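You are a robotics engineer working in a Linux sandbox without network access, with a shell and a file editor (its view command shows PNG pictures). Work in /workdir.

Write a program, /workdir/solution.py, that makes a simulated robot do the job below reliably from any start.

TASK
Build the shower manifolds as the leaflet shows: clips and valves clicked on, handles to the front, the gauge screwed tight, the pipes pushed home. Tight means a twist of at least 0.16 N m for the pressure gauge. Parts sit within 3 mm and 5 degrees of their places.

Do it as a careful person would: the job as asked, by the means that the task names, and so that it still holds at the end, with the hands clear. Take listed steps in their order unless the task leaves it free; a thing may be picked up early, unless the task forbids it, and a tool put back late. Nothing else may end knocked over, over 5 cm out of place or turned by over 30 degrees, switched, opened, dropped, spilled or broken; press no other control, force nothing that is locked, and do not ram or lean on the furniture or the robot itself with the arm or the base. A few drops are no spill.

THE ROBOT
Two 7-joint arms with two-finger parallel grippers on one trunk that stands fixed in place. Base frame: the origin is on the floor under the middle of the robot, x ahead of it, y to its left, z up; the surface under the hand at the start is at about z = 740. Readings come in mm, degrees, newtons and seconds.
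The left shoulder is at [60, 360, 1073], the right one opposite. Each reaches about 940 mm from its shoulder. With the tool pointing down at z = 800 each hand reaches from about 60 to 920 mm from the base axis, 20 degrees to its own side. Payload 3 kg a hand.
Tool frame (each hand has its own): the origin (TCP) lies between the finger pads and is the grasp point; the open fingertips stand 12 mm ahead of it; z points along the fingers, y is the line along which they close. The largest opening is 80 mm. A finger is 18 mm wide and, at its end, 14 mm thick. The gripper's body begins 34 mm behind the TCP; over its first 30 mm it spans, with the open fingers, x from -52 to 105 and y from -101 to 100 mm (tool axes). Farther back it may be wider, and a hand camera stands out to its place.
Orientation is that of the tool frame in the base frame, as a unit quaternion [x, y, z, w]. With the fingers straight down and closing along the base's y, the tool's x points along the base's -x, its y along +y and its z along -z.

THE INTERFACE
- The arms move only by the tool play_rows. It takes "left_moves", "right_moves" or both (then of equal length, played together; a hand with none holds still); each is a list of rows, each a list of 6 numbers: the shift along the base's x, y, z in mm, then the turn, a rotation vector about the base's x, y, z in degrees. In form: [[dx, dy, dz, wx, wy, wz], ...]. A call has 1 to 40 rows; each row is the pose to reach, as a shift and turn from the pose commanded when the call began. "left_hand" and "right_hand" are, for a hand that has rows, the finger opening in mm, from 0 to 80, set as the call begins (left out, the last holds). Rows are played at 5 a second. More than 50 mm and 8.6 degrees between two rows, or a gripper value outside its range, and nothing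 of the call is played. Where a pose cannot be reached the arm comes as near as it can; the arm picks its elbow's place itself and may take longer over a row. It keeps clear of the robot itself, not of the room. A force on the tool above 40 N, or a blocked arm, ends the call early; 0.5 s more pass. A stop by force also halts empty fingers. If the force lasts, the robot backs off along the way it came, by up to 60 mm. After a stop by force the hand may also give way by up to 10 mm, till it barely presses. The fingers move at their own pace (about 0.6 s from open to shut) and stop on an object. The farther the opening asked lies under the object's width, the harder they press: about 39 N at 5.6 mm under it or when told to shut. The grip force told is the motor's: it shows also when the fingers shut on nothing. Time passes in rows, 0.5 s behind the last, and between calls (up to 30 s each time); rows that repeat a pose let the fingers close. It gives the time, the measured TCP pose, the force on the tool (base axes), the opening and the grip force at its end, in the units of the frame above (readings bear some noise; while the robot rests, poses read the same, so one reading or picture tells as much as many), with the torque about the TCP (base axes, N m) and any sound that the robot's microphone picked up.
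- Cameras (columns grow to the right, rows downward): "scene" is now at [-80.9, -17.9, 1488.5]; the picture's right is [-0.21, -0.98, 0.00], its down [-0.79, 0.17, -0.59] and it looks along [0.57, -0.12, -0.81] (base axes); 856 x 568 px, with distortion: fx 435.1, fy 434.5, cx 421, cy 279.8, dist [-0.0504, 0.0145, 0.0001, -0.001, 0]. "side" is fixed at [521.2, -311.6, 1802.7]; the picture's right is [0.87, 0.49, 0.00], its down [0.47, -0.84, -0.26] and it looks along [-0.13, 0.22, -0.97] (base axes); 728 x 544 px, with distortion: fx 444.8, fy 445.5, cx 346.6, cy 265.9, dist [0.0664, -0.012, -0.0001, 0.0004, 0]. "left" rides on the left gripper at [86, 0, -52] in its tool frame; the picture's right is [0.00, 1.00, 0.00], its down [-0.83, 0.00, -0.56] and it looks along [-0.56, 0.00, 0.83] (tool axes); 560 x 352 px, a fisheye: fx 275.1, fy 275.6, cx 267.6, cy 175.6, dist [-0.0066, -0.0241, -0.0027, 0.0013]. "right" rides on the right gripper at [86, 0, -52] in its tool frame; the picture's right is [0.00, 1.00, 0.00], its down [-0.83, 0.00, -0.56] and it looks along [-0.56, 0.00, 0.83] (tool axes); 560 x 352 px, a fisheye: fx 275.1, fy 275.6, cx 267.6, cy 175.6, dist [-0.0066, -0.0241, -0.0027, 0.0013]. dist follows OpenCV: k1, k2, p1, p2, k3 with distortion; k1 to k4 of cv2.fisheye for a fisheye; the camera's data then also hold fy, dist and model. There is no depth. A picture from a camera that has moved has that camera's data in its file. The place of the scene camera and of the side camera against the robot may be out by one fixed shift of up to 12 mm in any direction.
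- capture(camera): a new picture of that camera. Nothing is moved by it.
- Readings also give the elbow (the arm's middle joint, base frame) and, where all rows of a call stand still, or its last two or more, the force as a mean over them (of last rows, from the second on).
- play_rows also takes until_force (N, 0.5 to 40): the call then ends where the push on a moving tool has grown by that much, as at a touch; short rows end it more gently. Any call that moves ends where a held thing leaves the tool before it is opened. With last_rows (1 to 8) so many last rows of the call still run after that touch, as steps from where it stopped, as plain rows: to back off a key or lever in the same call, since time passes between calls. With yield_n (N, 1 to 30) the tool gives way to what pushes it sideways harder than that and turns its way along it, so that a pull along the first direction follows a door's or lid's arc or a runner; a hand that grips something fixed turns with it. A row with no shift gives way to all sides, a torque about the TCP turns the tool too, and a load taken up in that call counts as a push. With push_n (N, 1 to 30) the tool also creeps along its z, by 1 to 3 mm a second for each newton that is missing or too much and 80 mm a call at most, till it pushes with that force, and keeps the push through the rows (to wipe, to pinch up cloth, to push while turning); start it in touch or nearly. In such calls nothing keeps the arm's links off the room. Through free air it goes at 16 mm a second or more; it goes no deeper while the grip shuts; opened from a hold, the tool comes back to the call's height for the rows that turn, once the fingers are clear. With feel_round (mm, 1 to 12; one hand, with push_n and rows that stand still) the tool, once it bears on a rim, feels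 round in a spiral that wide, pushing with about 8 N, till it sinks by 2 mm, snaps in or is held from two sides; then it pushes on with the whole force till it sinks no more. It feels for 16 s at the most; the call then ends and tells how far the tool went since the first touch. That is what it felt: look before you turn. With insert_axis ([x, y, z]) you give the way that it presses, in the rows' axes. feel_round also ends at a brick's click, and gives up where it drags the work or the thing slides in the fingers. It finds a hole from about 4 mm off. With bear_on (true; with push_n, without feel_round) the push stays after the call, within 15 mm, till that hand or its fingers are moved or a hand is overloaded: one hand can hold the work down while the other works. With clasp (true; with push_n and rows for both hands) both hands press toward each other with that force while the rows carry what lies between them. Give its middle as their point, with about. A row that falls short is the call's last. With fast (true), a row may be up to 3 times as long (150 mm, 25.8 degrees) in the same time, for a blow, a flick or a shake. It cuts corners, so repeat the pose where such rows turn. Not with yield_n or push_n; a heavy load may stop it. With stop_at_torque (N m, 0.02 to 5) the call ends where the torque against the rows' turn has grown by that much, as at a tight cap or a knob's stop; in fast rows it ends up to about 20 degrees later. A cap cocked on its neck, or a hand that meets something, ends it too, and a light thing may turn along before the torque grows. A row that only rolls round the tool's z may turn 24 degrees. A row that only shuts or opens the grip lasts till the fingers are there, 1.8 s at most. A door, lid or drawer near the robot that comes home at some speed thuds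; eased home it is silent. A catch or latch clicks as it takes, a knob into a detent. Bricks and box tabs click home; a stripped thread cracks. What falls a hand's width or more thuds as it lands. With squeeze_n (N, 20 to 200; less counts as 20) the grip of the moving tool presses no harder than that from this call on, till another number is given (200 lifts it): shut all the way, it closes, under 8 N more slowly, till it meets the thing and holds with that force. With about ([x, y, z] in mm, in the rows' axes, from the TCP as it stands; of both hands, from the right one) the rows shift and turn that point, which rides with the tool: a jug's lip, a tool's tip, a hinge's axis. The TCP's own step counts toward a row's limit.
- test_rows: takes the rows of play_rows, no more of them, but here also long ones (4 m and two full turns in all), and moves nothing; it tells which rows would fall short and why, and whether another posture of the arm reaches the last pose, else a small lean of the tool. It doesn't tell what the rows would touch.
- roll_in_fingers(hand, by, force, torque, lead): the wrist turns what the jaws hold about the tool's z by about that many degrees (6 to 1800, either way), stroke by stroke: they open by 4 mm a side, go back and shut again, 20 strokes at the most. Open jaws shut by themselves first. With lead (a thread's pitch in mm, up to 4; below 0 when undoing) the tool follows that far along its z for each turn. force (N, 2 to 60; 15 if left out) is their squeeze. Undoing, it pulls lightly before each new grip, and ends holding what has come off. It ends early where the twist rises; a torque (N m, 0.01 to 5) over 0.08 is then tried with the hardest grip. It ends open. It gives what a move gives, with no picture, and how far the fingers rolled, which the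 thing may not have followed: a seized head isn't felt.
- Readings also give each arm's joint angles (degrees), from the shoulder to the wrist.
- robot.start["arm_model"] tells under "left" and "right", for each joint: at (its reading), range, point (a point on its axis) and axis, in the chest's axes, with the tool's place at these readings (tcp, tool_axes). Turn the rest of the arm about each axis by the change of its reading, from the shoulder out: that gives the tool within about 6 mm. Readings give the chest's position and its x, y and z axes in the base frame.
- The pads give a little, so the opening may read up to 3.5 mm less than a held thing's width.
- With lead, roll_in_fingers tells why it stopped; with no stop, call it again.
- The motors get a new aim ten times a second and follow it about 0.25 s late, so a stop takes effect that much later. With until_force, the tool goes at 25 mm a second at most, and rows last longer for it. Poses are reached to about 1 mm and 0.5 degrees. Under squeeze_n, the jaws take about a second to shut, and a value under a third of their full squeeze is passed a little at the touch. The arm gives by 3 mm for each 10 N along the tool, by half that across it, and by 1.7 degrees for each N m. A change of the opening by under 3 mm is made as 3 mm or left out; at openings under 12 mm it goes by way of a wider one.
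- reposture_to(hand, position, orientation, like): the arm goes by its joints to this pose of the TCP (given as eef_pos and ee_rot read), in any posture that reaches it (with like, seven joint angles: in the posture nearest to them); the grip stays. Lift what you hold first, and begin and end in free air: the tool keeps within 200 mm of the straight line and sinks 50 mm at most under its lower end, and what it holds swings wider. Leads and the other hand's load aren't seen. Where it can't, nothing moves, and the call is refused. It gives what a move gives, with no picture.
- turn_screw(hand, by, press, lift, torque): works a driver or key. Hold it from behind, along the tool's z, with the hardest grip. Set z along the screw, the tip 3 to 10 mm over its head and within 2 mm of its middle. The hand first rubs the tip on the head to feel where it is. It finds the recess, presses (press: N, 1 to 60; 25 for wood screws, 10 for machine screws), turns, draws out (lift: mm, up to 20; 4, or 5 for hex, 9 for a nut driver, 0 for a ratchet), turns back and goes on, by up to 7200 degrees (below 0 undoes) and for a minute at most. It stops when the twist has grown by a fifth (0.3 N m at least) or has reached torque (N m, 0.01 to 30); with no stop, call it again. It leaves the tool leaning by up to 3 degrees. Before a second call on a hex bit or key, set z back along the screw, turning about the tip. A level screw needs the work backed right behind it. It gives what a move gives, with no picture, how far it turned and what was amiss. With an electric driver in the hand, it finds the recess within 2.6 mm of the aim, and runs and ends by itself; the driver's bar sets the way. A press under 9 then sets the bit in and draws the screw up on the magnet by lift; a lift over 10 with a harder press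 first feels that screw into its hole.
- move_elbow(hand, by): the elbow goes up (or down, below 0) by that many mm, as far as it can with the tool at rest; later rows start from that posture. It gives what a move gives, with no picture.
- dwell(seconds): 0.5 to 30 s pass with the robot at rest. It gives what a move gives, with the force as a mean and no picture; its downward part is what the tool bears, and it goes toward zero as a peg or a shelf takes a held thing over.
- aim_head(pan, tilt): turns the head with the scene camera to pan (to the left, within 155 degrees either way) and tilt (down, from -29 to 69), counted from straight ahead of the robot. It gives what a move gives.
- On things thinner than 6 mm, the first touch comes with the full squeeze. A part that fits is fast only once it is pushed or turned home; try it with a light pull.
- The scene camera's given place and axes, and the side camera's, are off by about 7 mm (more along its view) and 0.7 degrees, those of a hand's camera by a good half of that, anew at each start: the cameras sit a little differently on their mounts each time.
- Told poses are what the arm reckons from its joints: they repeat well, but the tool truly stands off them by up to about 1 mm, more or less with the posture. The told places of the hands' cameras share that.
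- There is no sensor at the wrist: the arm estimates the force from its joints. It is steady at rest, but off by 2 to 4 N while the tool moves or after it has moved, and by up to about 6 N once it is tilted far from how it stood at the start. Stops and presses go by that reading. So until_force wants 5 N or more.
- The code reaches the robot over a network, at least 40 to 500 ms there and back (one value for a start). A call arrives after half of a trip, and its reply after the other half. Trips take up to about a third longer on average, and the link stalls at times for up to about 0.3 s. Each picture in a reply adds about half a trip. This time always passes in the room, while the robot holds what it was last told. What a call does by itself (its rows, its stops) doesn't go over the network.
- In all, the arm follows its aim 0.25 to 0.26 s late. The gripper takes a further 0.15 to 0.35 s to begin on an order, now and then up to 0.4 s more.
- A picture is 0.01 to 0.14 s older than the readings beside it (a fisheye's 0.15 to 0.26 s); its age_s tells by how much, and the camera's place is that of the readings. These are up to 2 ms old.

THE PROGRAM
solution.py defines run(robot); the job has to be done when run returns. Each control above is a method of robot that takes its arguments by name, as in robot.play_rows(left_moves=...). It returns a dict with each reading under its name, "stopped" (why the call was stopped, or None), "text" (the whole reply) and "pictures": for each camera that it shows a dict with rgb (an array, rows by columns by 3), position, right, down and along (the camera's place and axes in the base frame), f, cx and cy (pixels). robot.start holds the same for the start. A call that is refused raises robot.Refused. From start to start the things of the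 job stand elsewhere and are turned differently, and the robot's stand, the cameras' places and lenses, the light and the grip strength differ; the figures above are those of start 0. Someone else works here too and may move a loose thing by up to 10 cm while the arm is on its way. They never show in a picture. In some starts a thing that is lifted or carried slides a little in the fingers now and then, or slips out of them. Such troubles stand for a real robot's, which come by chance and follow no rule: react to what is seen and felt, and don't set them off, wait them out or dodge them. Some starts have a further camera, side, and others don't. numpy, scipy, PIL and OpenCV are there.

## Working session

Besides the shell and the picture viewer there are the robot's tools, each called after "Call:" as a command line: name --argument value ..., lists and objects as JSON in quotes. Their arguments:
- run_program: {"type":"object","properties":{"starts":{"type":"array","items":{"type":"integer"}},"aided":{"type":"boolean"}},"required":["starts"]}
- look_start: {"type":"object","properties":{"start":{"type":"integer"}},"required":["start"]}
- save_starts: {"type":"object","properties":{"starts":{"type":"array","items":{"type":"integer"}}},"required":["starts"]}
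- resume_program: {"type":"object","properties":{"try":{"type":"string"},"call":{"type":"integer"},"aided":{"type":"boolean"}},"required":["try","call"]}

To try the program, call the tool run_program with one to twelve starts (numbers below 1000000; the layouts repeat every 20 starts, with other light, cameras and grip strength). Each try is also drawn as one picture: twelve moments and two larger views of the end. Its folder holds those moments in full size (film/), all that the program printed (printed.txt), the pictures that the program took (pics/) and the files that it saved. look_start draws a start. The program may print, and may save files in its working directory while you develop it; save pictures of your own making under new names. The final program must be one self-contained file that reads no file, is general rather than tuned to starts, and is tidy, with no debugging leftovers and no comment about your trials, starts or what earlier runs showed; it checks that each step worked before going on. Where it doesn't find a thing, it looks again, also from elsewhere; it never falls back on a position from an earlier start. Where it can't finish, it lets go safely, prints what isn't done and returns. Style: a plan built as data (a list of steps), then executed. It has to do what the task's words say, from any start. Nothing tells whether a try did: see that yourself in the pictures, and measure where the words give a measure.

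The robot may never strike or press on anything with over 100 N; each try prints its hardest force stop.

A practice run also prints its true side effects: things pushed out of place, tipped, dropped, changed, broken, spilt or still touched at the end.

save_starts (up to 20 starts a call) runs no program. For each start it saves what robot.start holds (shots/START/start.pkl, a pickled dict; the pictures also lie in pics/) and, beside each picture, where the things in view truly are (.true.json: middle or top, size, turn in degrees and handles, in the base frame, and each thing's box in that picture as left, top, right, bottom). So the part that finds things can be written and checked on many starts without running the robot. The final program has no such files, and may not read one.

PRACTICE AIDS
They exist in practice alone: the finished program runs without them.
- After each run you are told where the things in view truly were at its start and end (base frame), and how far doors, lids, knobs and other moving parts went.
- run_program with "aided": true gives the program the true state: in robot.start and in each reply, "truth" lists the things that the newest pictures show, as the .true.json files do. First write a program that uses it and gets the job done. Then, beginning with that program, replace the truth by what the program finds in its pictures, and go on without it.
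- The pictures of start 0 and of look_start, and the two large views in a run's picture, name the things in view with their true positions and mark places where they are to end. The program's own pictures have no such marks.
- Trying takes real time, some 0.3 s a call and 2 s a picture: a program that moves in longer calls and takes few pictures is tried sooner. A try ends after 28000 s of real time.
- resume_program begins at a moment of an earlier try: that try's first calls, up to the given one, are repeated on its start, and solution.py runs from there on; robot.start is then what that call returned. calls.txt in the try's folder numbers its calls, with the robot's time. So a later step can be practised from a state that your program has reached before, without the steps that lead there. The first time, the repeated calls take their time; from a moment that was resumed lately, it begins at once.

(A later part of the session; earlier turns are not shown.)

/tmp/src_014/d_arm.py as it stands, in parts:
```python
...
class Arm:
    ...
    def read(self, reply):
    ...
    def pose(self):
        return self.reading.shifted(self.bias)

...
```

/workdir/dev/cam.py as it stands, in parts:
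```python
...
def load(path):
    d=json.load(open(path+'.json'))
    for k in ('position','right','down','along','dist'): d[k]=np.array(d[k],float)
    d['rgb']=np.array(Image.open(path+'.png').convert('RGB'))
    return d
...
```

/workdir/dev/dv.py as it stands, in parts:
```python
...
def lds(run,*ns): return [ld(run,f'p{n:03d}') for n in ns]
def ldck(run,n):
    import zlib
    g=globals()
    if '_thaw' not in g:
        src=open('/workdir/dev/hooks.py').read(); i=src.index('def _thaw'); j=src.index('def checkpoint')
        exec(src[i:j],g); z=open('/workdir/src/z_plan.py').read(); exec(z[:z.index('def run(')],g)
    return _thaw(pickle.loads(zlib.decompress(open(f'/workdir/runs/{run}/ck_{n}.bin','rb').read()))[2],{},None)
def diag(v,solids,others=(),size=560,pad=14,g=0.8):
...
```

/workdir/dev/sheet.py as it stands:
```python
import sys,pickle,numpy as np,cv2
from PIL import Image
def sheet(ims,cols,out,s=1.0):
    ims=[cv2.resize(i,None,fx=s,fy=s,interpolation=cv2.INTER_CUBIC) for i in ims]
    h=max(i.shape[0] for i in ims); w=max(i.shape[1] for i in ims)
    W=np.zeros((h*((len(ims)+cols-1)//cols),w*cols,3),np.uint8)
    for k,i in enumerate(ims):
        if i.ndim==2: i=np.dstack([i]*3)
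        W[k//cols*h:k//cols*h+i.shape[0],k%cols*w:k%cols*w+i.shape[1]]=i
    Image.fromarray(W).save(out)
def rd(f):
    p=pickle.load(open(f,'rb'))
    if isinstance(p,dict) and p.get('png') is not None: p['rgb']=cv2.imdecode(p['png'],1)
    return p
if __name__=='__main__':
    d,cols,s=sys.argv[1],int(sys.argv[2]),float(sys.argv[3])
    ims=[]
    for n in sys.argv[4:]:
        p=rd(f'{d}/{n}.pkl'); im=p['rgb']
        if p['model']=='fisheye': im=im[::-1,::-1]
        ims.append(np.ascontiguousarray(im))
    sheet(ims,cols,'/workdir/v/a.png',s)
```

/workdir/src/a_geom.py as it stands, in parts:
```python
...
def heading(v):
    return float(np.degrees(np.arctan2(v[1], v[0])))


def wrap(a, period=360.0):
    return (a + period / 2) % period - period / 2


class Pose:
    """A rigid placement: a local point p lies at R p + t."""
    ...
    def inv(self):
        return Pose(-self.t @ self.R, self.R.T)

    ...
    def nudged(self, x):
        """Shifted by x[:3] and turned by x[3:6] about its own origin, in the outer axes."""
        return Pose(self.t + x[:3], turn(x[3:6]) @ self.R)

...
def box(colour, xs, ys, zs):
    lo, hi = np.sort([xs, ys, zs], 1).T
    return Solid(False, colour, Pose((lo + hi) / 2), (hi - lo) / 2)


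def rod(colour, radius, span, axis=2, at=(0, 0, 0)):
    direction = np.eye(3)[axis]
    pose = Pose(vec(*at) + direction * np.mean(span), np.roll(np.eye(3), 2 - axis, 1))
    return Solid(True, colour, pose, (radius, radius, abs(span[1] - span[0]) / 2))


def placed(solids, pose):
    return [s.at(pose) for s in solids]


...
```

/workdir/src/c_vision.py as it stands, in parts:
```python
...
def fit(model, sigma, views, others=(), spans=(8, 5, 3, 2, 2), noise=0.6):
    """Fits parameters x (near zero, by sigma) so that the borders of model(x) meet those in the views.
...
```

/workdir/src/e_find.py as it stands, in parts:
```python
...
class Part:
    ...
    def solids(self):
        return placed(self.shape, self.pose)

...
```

View /workdir/v/a.png

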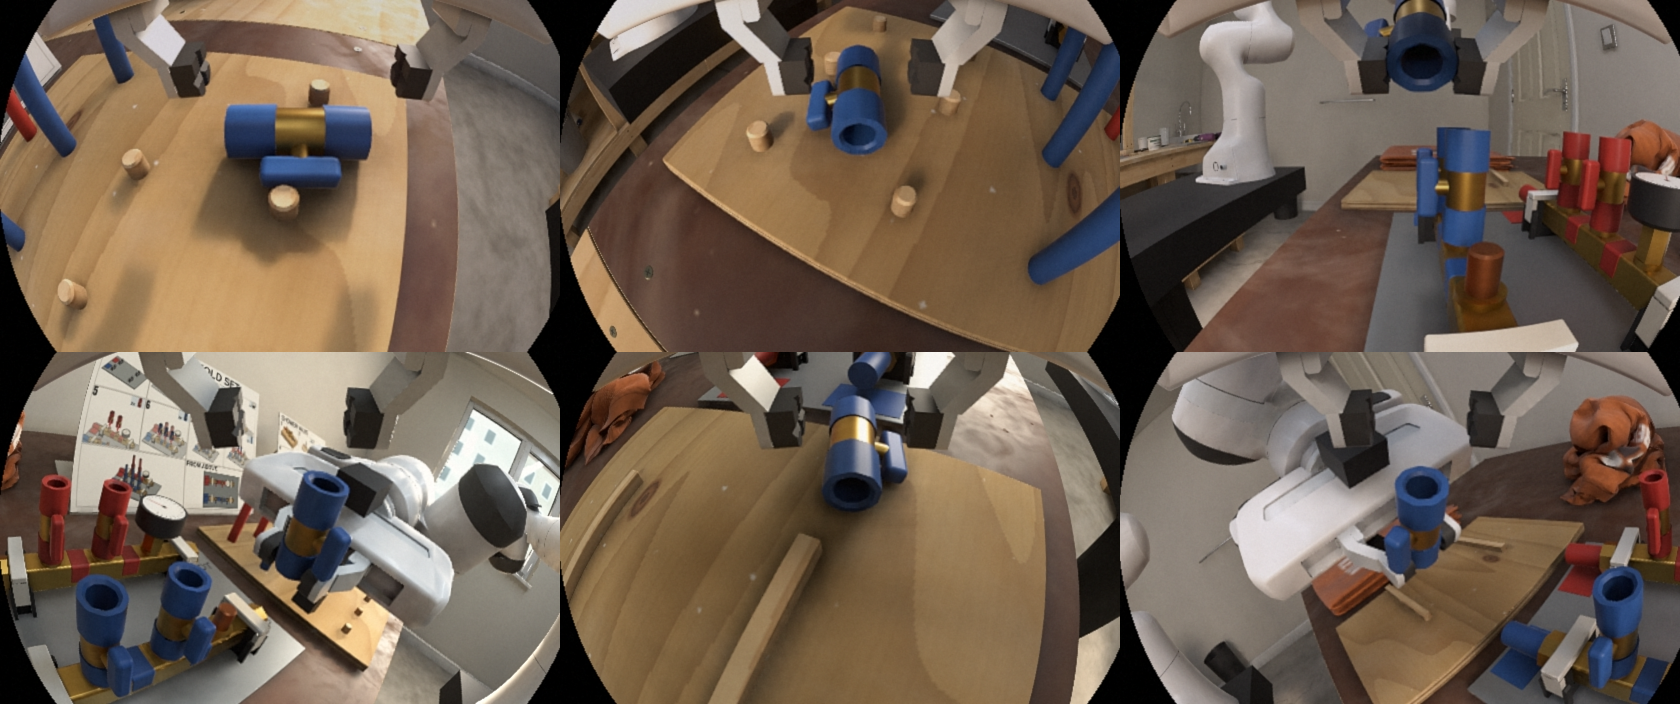

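```bash
cd /workdir && python3 - <<'E'
import json,glob
for n in (3,4,5,7,8,9,13,15,17,18,19):
    seen=set()
    for f in glob.glob(f'shots/{n}/pics/*.true.json'):
        for t in json.load(open(f))['things']:
            if 'valve' in t['name'] and t['tilt']>20 and tuple(t['centre']) not in seen:
                seen.add(tuple(t['centre'])); print(n,{k:v for k,v in t.items() if k!='box'})
E
cat dev/tdet.py; cat dev/fitparts.py | head -60
```

```text
3 {'name': 'blue push-fit valve', 'centre': [284.0, -463.0, 763.0], 'size': [25.0, 41.0, 64.0], 'yaw': 124.0, 'tilt': 90, 'foot_top_z': [745.0, 781.0]}
4 {'name': 'red push-fit valve', 'centre': [424.0, -255.0, 763.0], 'size': [25.0, 41.0, 64.0], 'yaw': -134.0, 'tilt': 90, 'foot_top_z': [745.0, 781.0]}
5 {'name': 'blue push-fit valve', 'centre': [389.0, -429.0, 759.0], 'size': [25.0, 41.0, 64.0], 'yaw': -90.0, 'tilt': 90, 'foot_top_z': [735.0, 783.0]}
7 {'name': 'red push-fit valve', 'centre': [386.0, -487.0, 764.0], 'size': [25.0, 41.0, 64.0], 'yaw': 86.0, 'tilt': 90, 'foot_top_z': [750.0, 779.0]}
7 {'name': 'blue push-fit valve', 'centre': [325.0, -411.0, 763.0], 'size': [25.0, 41.0, 64.0], 'yaw': -57.0, 'tilt': 90, 'foot_top_z': [745.0, 781.0]}
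8 {'name': 'blue push-fit valve', 'centre': [341.0, -265.0, 763.0], 'size': [25.0, 41.0, 64.0], 'yaw': 157.0, 'tilt': 90, 'foot_top_z': [745.0, 781.0]}
9 {'name': 'blue push-fit valve', 'centre': [386.0, -318.0, 763.0], 'size': [25.0, 41.0, 64.0], 'yaw': 43.0, 'tilt': 90, 'foot_top_z': [745.0, 781.0]}
13 {'name': 'red push-fit valve', 'centre': [404.0, -369.0, 763.0], 'size': [25.0, 41.0, 64.0], 'yaw': -143.0, 'tilt': 90, 'foot_top_z': [745.0, 781.0]}
15 {'name': 'blue push-fit valve', 'centre': [424.0, -415.0, 764.0], 'size': [25.0, 41.0, 64.0], 'yaw': 107.0, 'tilt': 90, 'foot_top_z': [751.0, 778.0]}
17 {'name': 'blue push-fit valve', 'centre': [370.0, -473.0, 763.0], 'size': [25.0, 41.0, 64.0], 'yaw': -118.0, 'tilt': 90, 'foot_top_z': [745.0, 781.0]}
18 {'name': 'red push-fit valve', 'centre': [359.0, -340.0, 763.0], 'size': [25.0, 41.0, 64.0], 'yaw': 98.0, 'tilt': 90, 'foot_top_z': [745.0, 781.0]}
19 {'name': 'red push-fit valve', 'centre': [471.0, -236.0, 763.0], 'size': [25.0, 41.0, 64.0], 'yaw': 14.0, 'tilt': 90, 'foot_top_z': [745.0, 781.0]}
exec(open('/workdir/dev/dv.py').read())
import time
def show(F,truth):
    out=[]
    for p in F:
        T=[t for t in truth if p.kind[:4] in t['name']]
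        loc=POINTS[p.kind]; c=p.pose((loc.min(0)+loc.max(0))/2)
        e=min((np.linalg.norm(c-t['centre']) for t in T)) if T else 0
        out.append(f"{str(p)[:1]}{p.kind[:4]}{'L' if p.pose.R[2,2]**2<.5 else ''}:{p.score:.2f}/{e:.1f}")
    print('   ',' '.join(out))
for run in ('008_start3','008_start10'):
    b=ldbench(run)
    for side,ns in (('right',(6,7,8)),('left',(14,15,16))):
        V=lds(run,*ns); t0=time.time(); F=detect(V,b.trays[side].t[:2],(220,170),STOCK[side],b,0.5); print(run,side,len(F),round(time.time()-t0,1)); show(F,[t for v in V for t in v.truth])
for run in ('014_start24','014_start35'):
    b=ldck(run,2).bench; b.loose=[]
    V=lds(run,6,7,8); t0=time.time(); F=detect(V,b.trays['right'].t[:2],(220,170),STOCK['right'],b,0.5); print(run,len(F),round(time.time()-t0,1)); show(F,[])
from dv import *
from fitplate import fing
def valve(d,c):
    return [rod(c,d['r0'],(0,d['a'])),rod('brass',d['rm'],(d['a'],d['b'])),rod(c,d['r1'],(d['b'],d['h'])),rod('hole',d['rh'],(d['h']-1,d['h']+.02)),rod('hole',d['rh0'],(-.02,1)),
      rod('brass',3,(-19,-10),0,(0,0,d['s'])),box(c,(-d['x1'],-d['x0']),(-d['w'],d['w']),(d['z0'],d['z1']))]
DV=dict(r0=12.5,a=22,rm=11.5,b=42,r1=12.5,h=64,rh=8,rh0=8,s=32,x0=19,x1=28.5,w=4,z0=16,z1=48)
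def pipe(d,c): return [rod(c,d['r'],(0,d['h'])),rod('hole',d['rh'],(d['h']-1,d['h']+.02))]
DP=dict(r=7.5,h=90,rh=5)
def clip(d,c): return [box('white',(-d['l'],d['l']),(-d['w'],d['w']),(d['h']-d['t'],d['h']))]+[box('white',(s*d['i'],s*d['l']),(-d['w'],d['w']),(0,d['h']-d['t'])) for s in (-1,1)]
DC=dict(l=25.5,w=8,h=30,t=5,i=21)
def gauge(d,c): return [rod('black',d['r'],(d['a'],d['h'])),rod('white',d['rd'],(d['h']-1,d['h']+.02)),rod('brass',d['rs'],(0,d['a']))]
DG=dict(r=25,a=24,h=46,rd=22.5,rs=8)
def man(d,c):
    S=[box('brass',(-d['l0'],d['l1']),(-12,12),(0,d['h'])),rod('unseen',14.6,(-d['n0'],-d['l0']),0,(0,0,12)),rod('unseen',14.6,(d['l1'],d['l1']+15),0,(0,0,12)),rod(c,d['r'],(-d['e'],-d['n0']),0,(0,0,12))]
    for s in (-1,1): S.append(box(c,(s*d['p']/2-d['b'],s*d['p']/2+d['b']),(-d['w'],d['w']),(-.1,d['h']+.1)))
    for k in (-1,0,1):
        S.append(rod('brass',11,(d['h'],d['hb']),2,(k*d['p'],0,0)))
        S.append(rod('copper',d['rs'],(d['hb'],d['hs']),2,(k*d['p'],0,0)) if (c=='blue' or k<1) else rod('unseen',6,(d['hb'],40),2,(k*d['p'],0,0)))
    return S
DM=dict(l0=105,l1=105,h=24,n0=118,e=154,r=11,p=56,b=9,w=12.1,hb=28,rs=7.5,hs=48)
def dofit(V,f,D,c,pose,sig,sd=1.5):
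    keys=list(D); d=dict(D)
    for s,spans in ((0,(8,5,4)),(sd,(4,3,2,2))):
        def model(x):
            S=placed(f({k:d[k]+x[6+i] for i,k in enumerate(keys)},c),pose.nudged(x[:6])); return [(v.pose,S) for v in V]
        x,share,cnt,sp=fit(model,sig+[s]*len(keys),V,spans=spans)
        pose=pose.nudged(x[:6]); d={k:d[k]+x[6+i] for i,k in enumerate(keys)}
    print(f.__name__,c,round(share,2),cnt,pose.t,rotvec(pose.R),' '.join(f'{k}={a:.1f}' for k,a in d.items()))
    return pose,d
if __name__=='__main__':
  ims=[]
  for run in ('004_start7','004_start15'):
    c=pickle.load(open(f'cal_{run}_r.pkl','rb')); V=[ld(run,f'rt{k}',Pose(c[0],c[1])) for k in range(9)]
    for v in V: v.blockers=fing(v)
    T=V[0].truth; pp=[]
    for t in T:
        col=t['name'].split()[0]; C=np.array(t['centre'])
        if 'valve' in t['name'] and t['tilt']==0:
            P=level(C-[0,0,32],t['yaw']+90)@Pose((8,0,0)); P,d=dofit(V,valve,DV,col,P,[3,3,2,.1,.1,3])
            if len(ims)<1: ims.append(overlay(V[8],placed(valve(d,col),P),size=450))
        if 'pipe' in t['name']:
            P,d=dofit(V,pipe,DP,col,Pose(C-[0,0,45]),[3,3,2,.1,.1,0]); pp.append(P.t)
    P,d=dofit(V,gauge,DG,'',Pose(pp[4]-[75,0,0]),[4,4,.1,.1,.1,0],3); ims.append(overlay(V[7],placed(gauge(d,col),P),size=450))
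  run='004_start7'; c=pickle.load(open(f'cal_{run}_l.pkl','rb')); V=[ld(run,f'lt{k}',Pose(c[0],c[1])) for k in range(8)]
  for v in V: v.blockers=fing(v)
  for t in V[0].truth:
    C=np.array(t['centre'])
    if 'manifold' in t['name']:
        col='red' if 'hot' in t['name'] else 'blue'; P,d=dofit(V,man,DM,col,level(C-[0,0,23],t['yaw'])@Pose((17,0,0)),[3,3,2,.1,.1,1],2); ims.append(overlay(V[7],placed(man(d,col),P),size=900))
    if 'clip' in t['name'] and t['tilt']==0:
        P,d=dofit(V,clip,DC,'',level(C-[0,0,15],t['yaw']+90),[3,3,2,.1,.1,3]); ims.append(overlay(V[5],placed(clip(d,col),P),size=450))
  sheet([ims[0],ims[1],ims[2],ims[-1]],4,'../v/a.png'); sheet(ims[3:5],2,'../v/b.png')
  from PIL import Image
  sheet([np.array(Image.open(f'../v/{n}.png')) for n in 'ab'],1,'../v/a.png')
```

```bash
cd /workdir && cat > dev/tend.py <<'E'
exec(open('/workdir/dev/dv.py').read())
def vs(c,e,r=12.75,hole=True):
    S=[rod(c,r,(0.1,21+e)),rod(c,r,(43+e,63.9)),rod('brass',11.4,(21+e,43+e)),rod('brass',3,(-18,-10),0,(0,0,32+e)),box(c,(-27,-17),(-4.25,4.25),(15.8+e,48.2+e))]
    if hole: S+=[rod('hole',8.1,(0.05,1)),rod('hole',8.1,(63,63.95))]
    return S
def asym(part,V,others,hole=True):
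    centre=Pose(part.middle); local=centre.inv()@part.pose
    def model(x):
        S=placed(vs(part.colour,x[6],hole=hole),centre.nudged(x[:6])@local); return [(v.pose,S) for v in V]
    x,share,n,sp=fit(model,(3,3,1,1,1,4,1.5),V,others,(7,4,3,2,2))
    return x,share,n,sp,centre.nudged(x[:6])@local
def true_e(part,truth):
    t=min((t for t in truth if 'valve' in t['name']),key=lambda t:np.linalg.norm(part.middle-t['centre']))
    if t['tilt']<20: return -1*np.sign(part.pose.R[2,2])
    # truth x = my y ; truth y = -my x ... mounted: my x->+x, truth x->-y  => truth x = -my y
    return -1 if abs(wrap(heading(-part.pose.R[:,1])-t['yaw']))<90 else 1
if __name__=='__main__':
  ims=[]
  for run,ck,sets in (('015_start35',2,[(6,7,8),(6,),(7,),(8,),(61,)]),('015_start27',2,[(6,7,8),(6,),(7,),(8,),(55,)])):
    b=ldck(run,ck).bench
    for p in b.loose:
        if p.kind=='valve':
            for ns in sets:
                lying=abs(p.pose.R[2,2])<.5
                if not lying and ns!=(6,7,8): continue
                V=lds(run,*ns)
                o=b.solids(p) if ns[0]<10 else []
                x,share,n,sp,P=asym(p,V,o); x2=asym(p,V,o,False)[0]
                print(run,p,'L' if lying else 'S',ns,'true',true_e(p,lds(run,6)[0].truth),'e %.2f +- %.2f nohole %.2f share %.2f n %d'%(x[6],sp[6],x2[6],share,n),'axis',round(heading(p.pose.R[:,2])))
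                if ns[0]>10 and n>20: ims.append(diag(V[0],placed(vs(p.colour,x[6]),P)))
  sheet(ims,3,'/workdir/v/a.png')
E
python3 dev/tend.py
```

```text
015_start35 blue valve S (6, 7, 8) true -1.0 e -0.22 +- 0.64 nohole -0.73 share 0.88 n 200 axis -105
015_start35 red valve S (6, 7, 8) true -1.0 e -0.15 +- 0.58 nohole -0.92 share 0.88 n 259 axis -80
015_start35 blue valve L (6, 7, 8) true 1 e 0.94 +- 0.24 nohole 0.95 share 0.89 n 300 axis -163
015_start35 blue valve L (6,) true 1 e 0.96 +- 0.32 nohole 0.96 share 0.93 n 121 axis -163
015_start35 blue valve L (7,) true 1 e 0.82 +- 0.45 nohole 0.82 share 0.87 n 103 axis -163
015_start35 blue valve L (8,) true 1 e 0.68 +- 0.48 nohole -1.51 share 0.97 n 75 axis -163
015_start35 blue valve L (61,) true 1 e 0.97 +- 0.16 nohole 0.97 share 0.94 n 200 axis -163
015_start35 red valve S (6, 7, 8) true -1.0 e -0.75 +- 0.73 nohole -0.99 share 0.81 n 254 axis -72
015_start35 blue valve S (6, 7, 8) true -1.0 e 0.15 +- 0.73 nohole -0.09 share 0.80 n 234 axis -104
015_start27 blue valve L (6, 7, 8) true 1 e 0.59 +- 0.20 nohole 0.59 share 0.90 n 350 axis 33
015_start27 blue valve L (6,) true 1 e 0.65 +- 0.30 nohole 0.65 share 0.88 n 130 axis 33
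015_start27 blue valve L (7,) true 1 e 0.50 +- 0.35 nohole 0.50 share 0.91 n 105 axis 33
015_start27 blue valve L (8,) true 1 e 0.42 +- 0.37 nohole 0.42 share 0.92 n 109 axis 33
015_start27 blue valve L (55,) true 1 e -0.18 +- 0.26 nohole 0.78 share 0.61 n 243 axis 33
015_start27 red valve S (6, 7, 8) true -1.0 e -0.14 +- 0.65 nohole -0.85 share 0.88 n 264 axis -119
015_start27 blue valve S (6, 7, 8) true -1.0 e -0.14 +- 0.64 nohole -0.47 share 0.86 n 194 axis -94
015_start27 red valve L (6, 7, 8) true 1 e 0.62 +- 0.24 nohole 0.62 share 0.80 n 316 axis 177
015_start27 red valve L (6,) true 1 e 0.27 +- 0.45 nohole 0.27 share 0.74 n 112 axis 177
015_start27 red valve L (7,) true 1 e 0.69 +- 0.33 nohole 0.69 share 0.86 n 123 axis 177
015_start27 red valve L (8,) true 1 e 0.59 +- 0.41 nohole 0.59 share 0.79 n 81 axis 177
015_start27 red valve L (55,) true 1 e 1.10 +- 0.33 nohole 0.50 share 0.64 n 192 axis 177
015_start27 blue valve S (6, 7, 8) true -1.0 e -0.62 +- 0.66 nohole -0.80 share 0.79 n 224 axis -174
```

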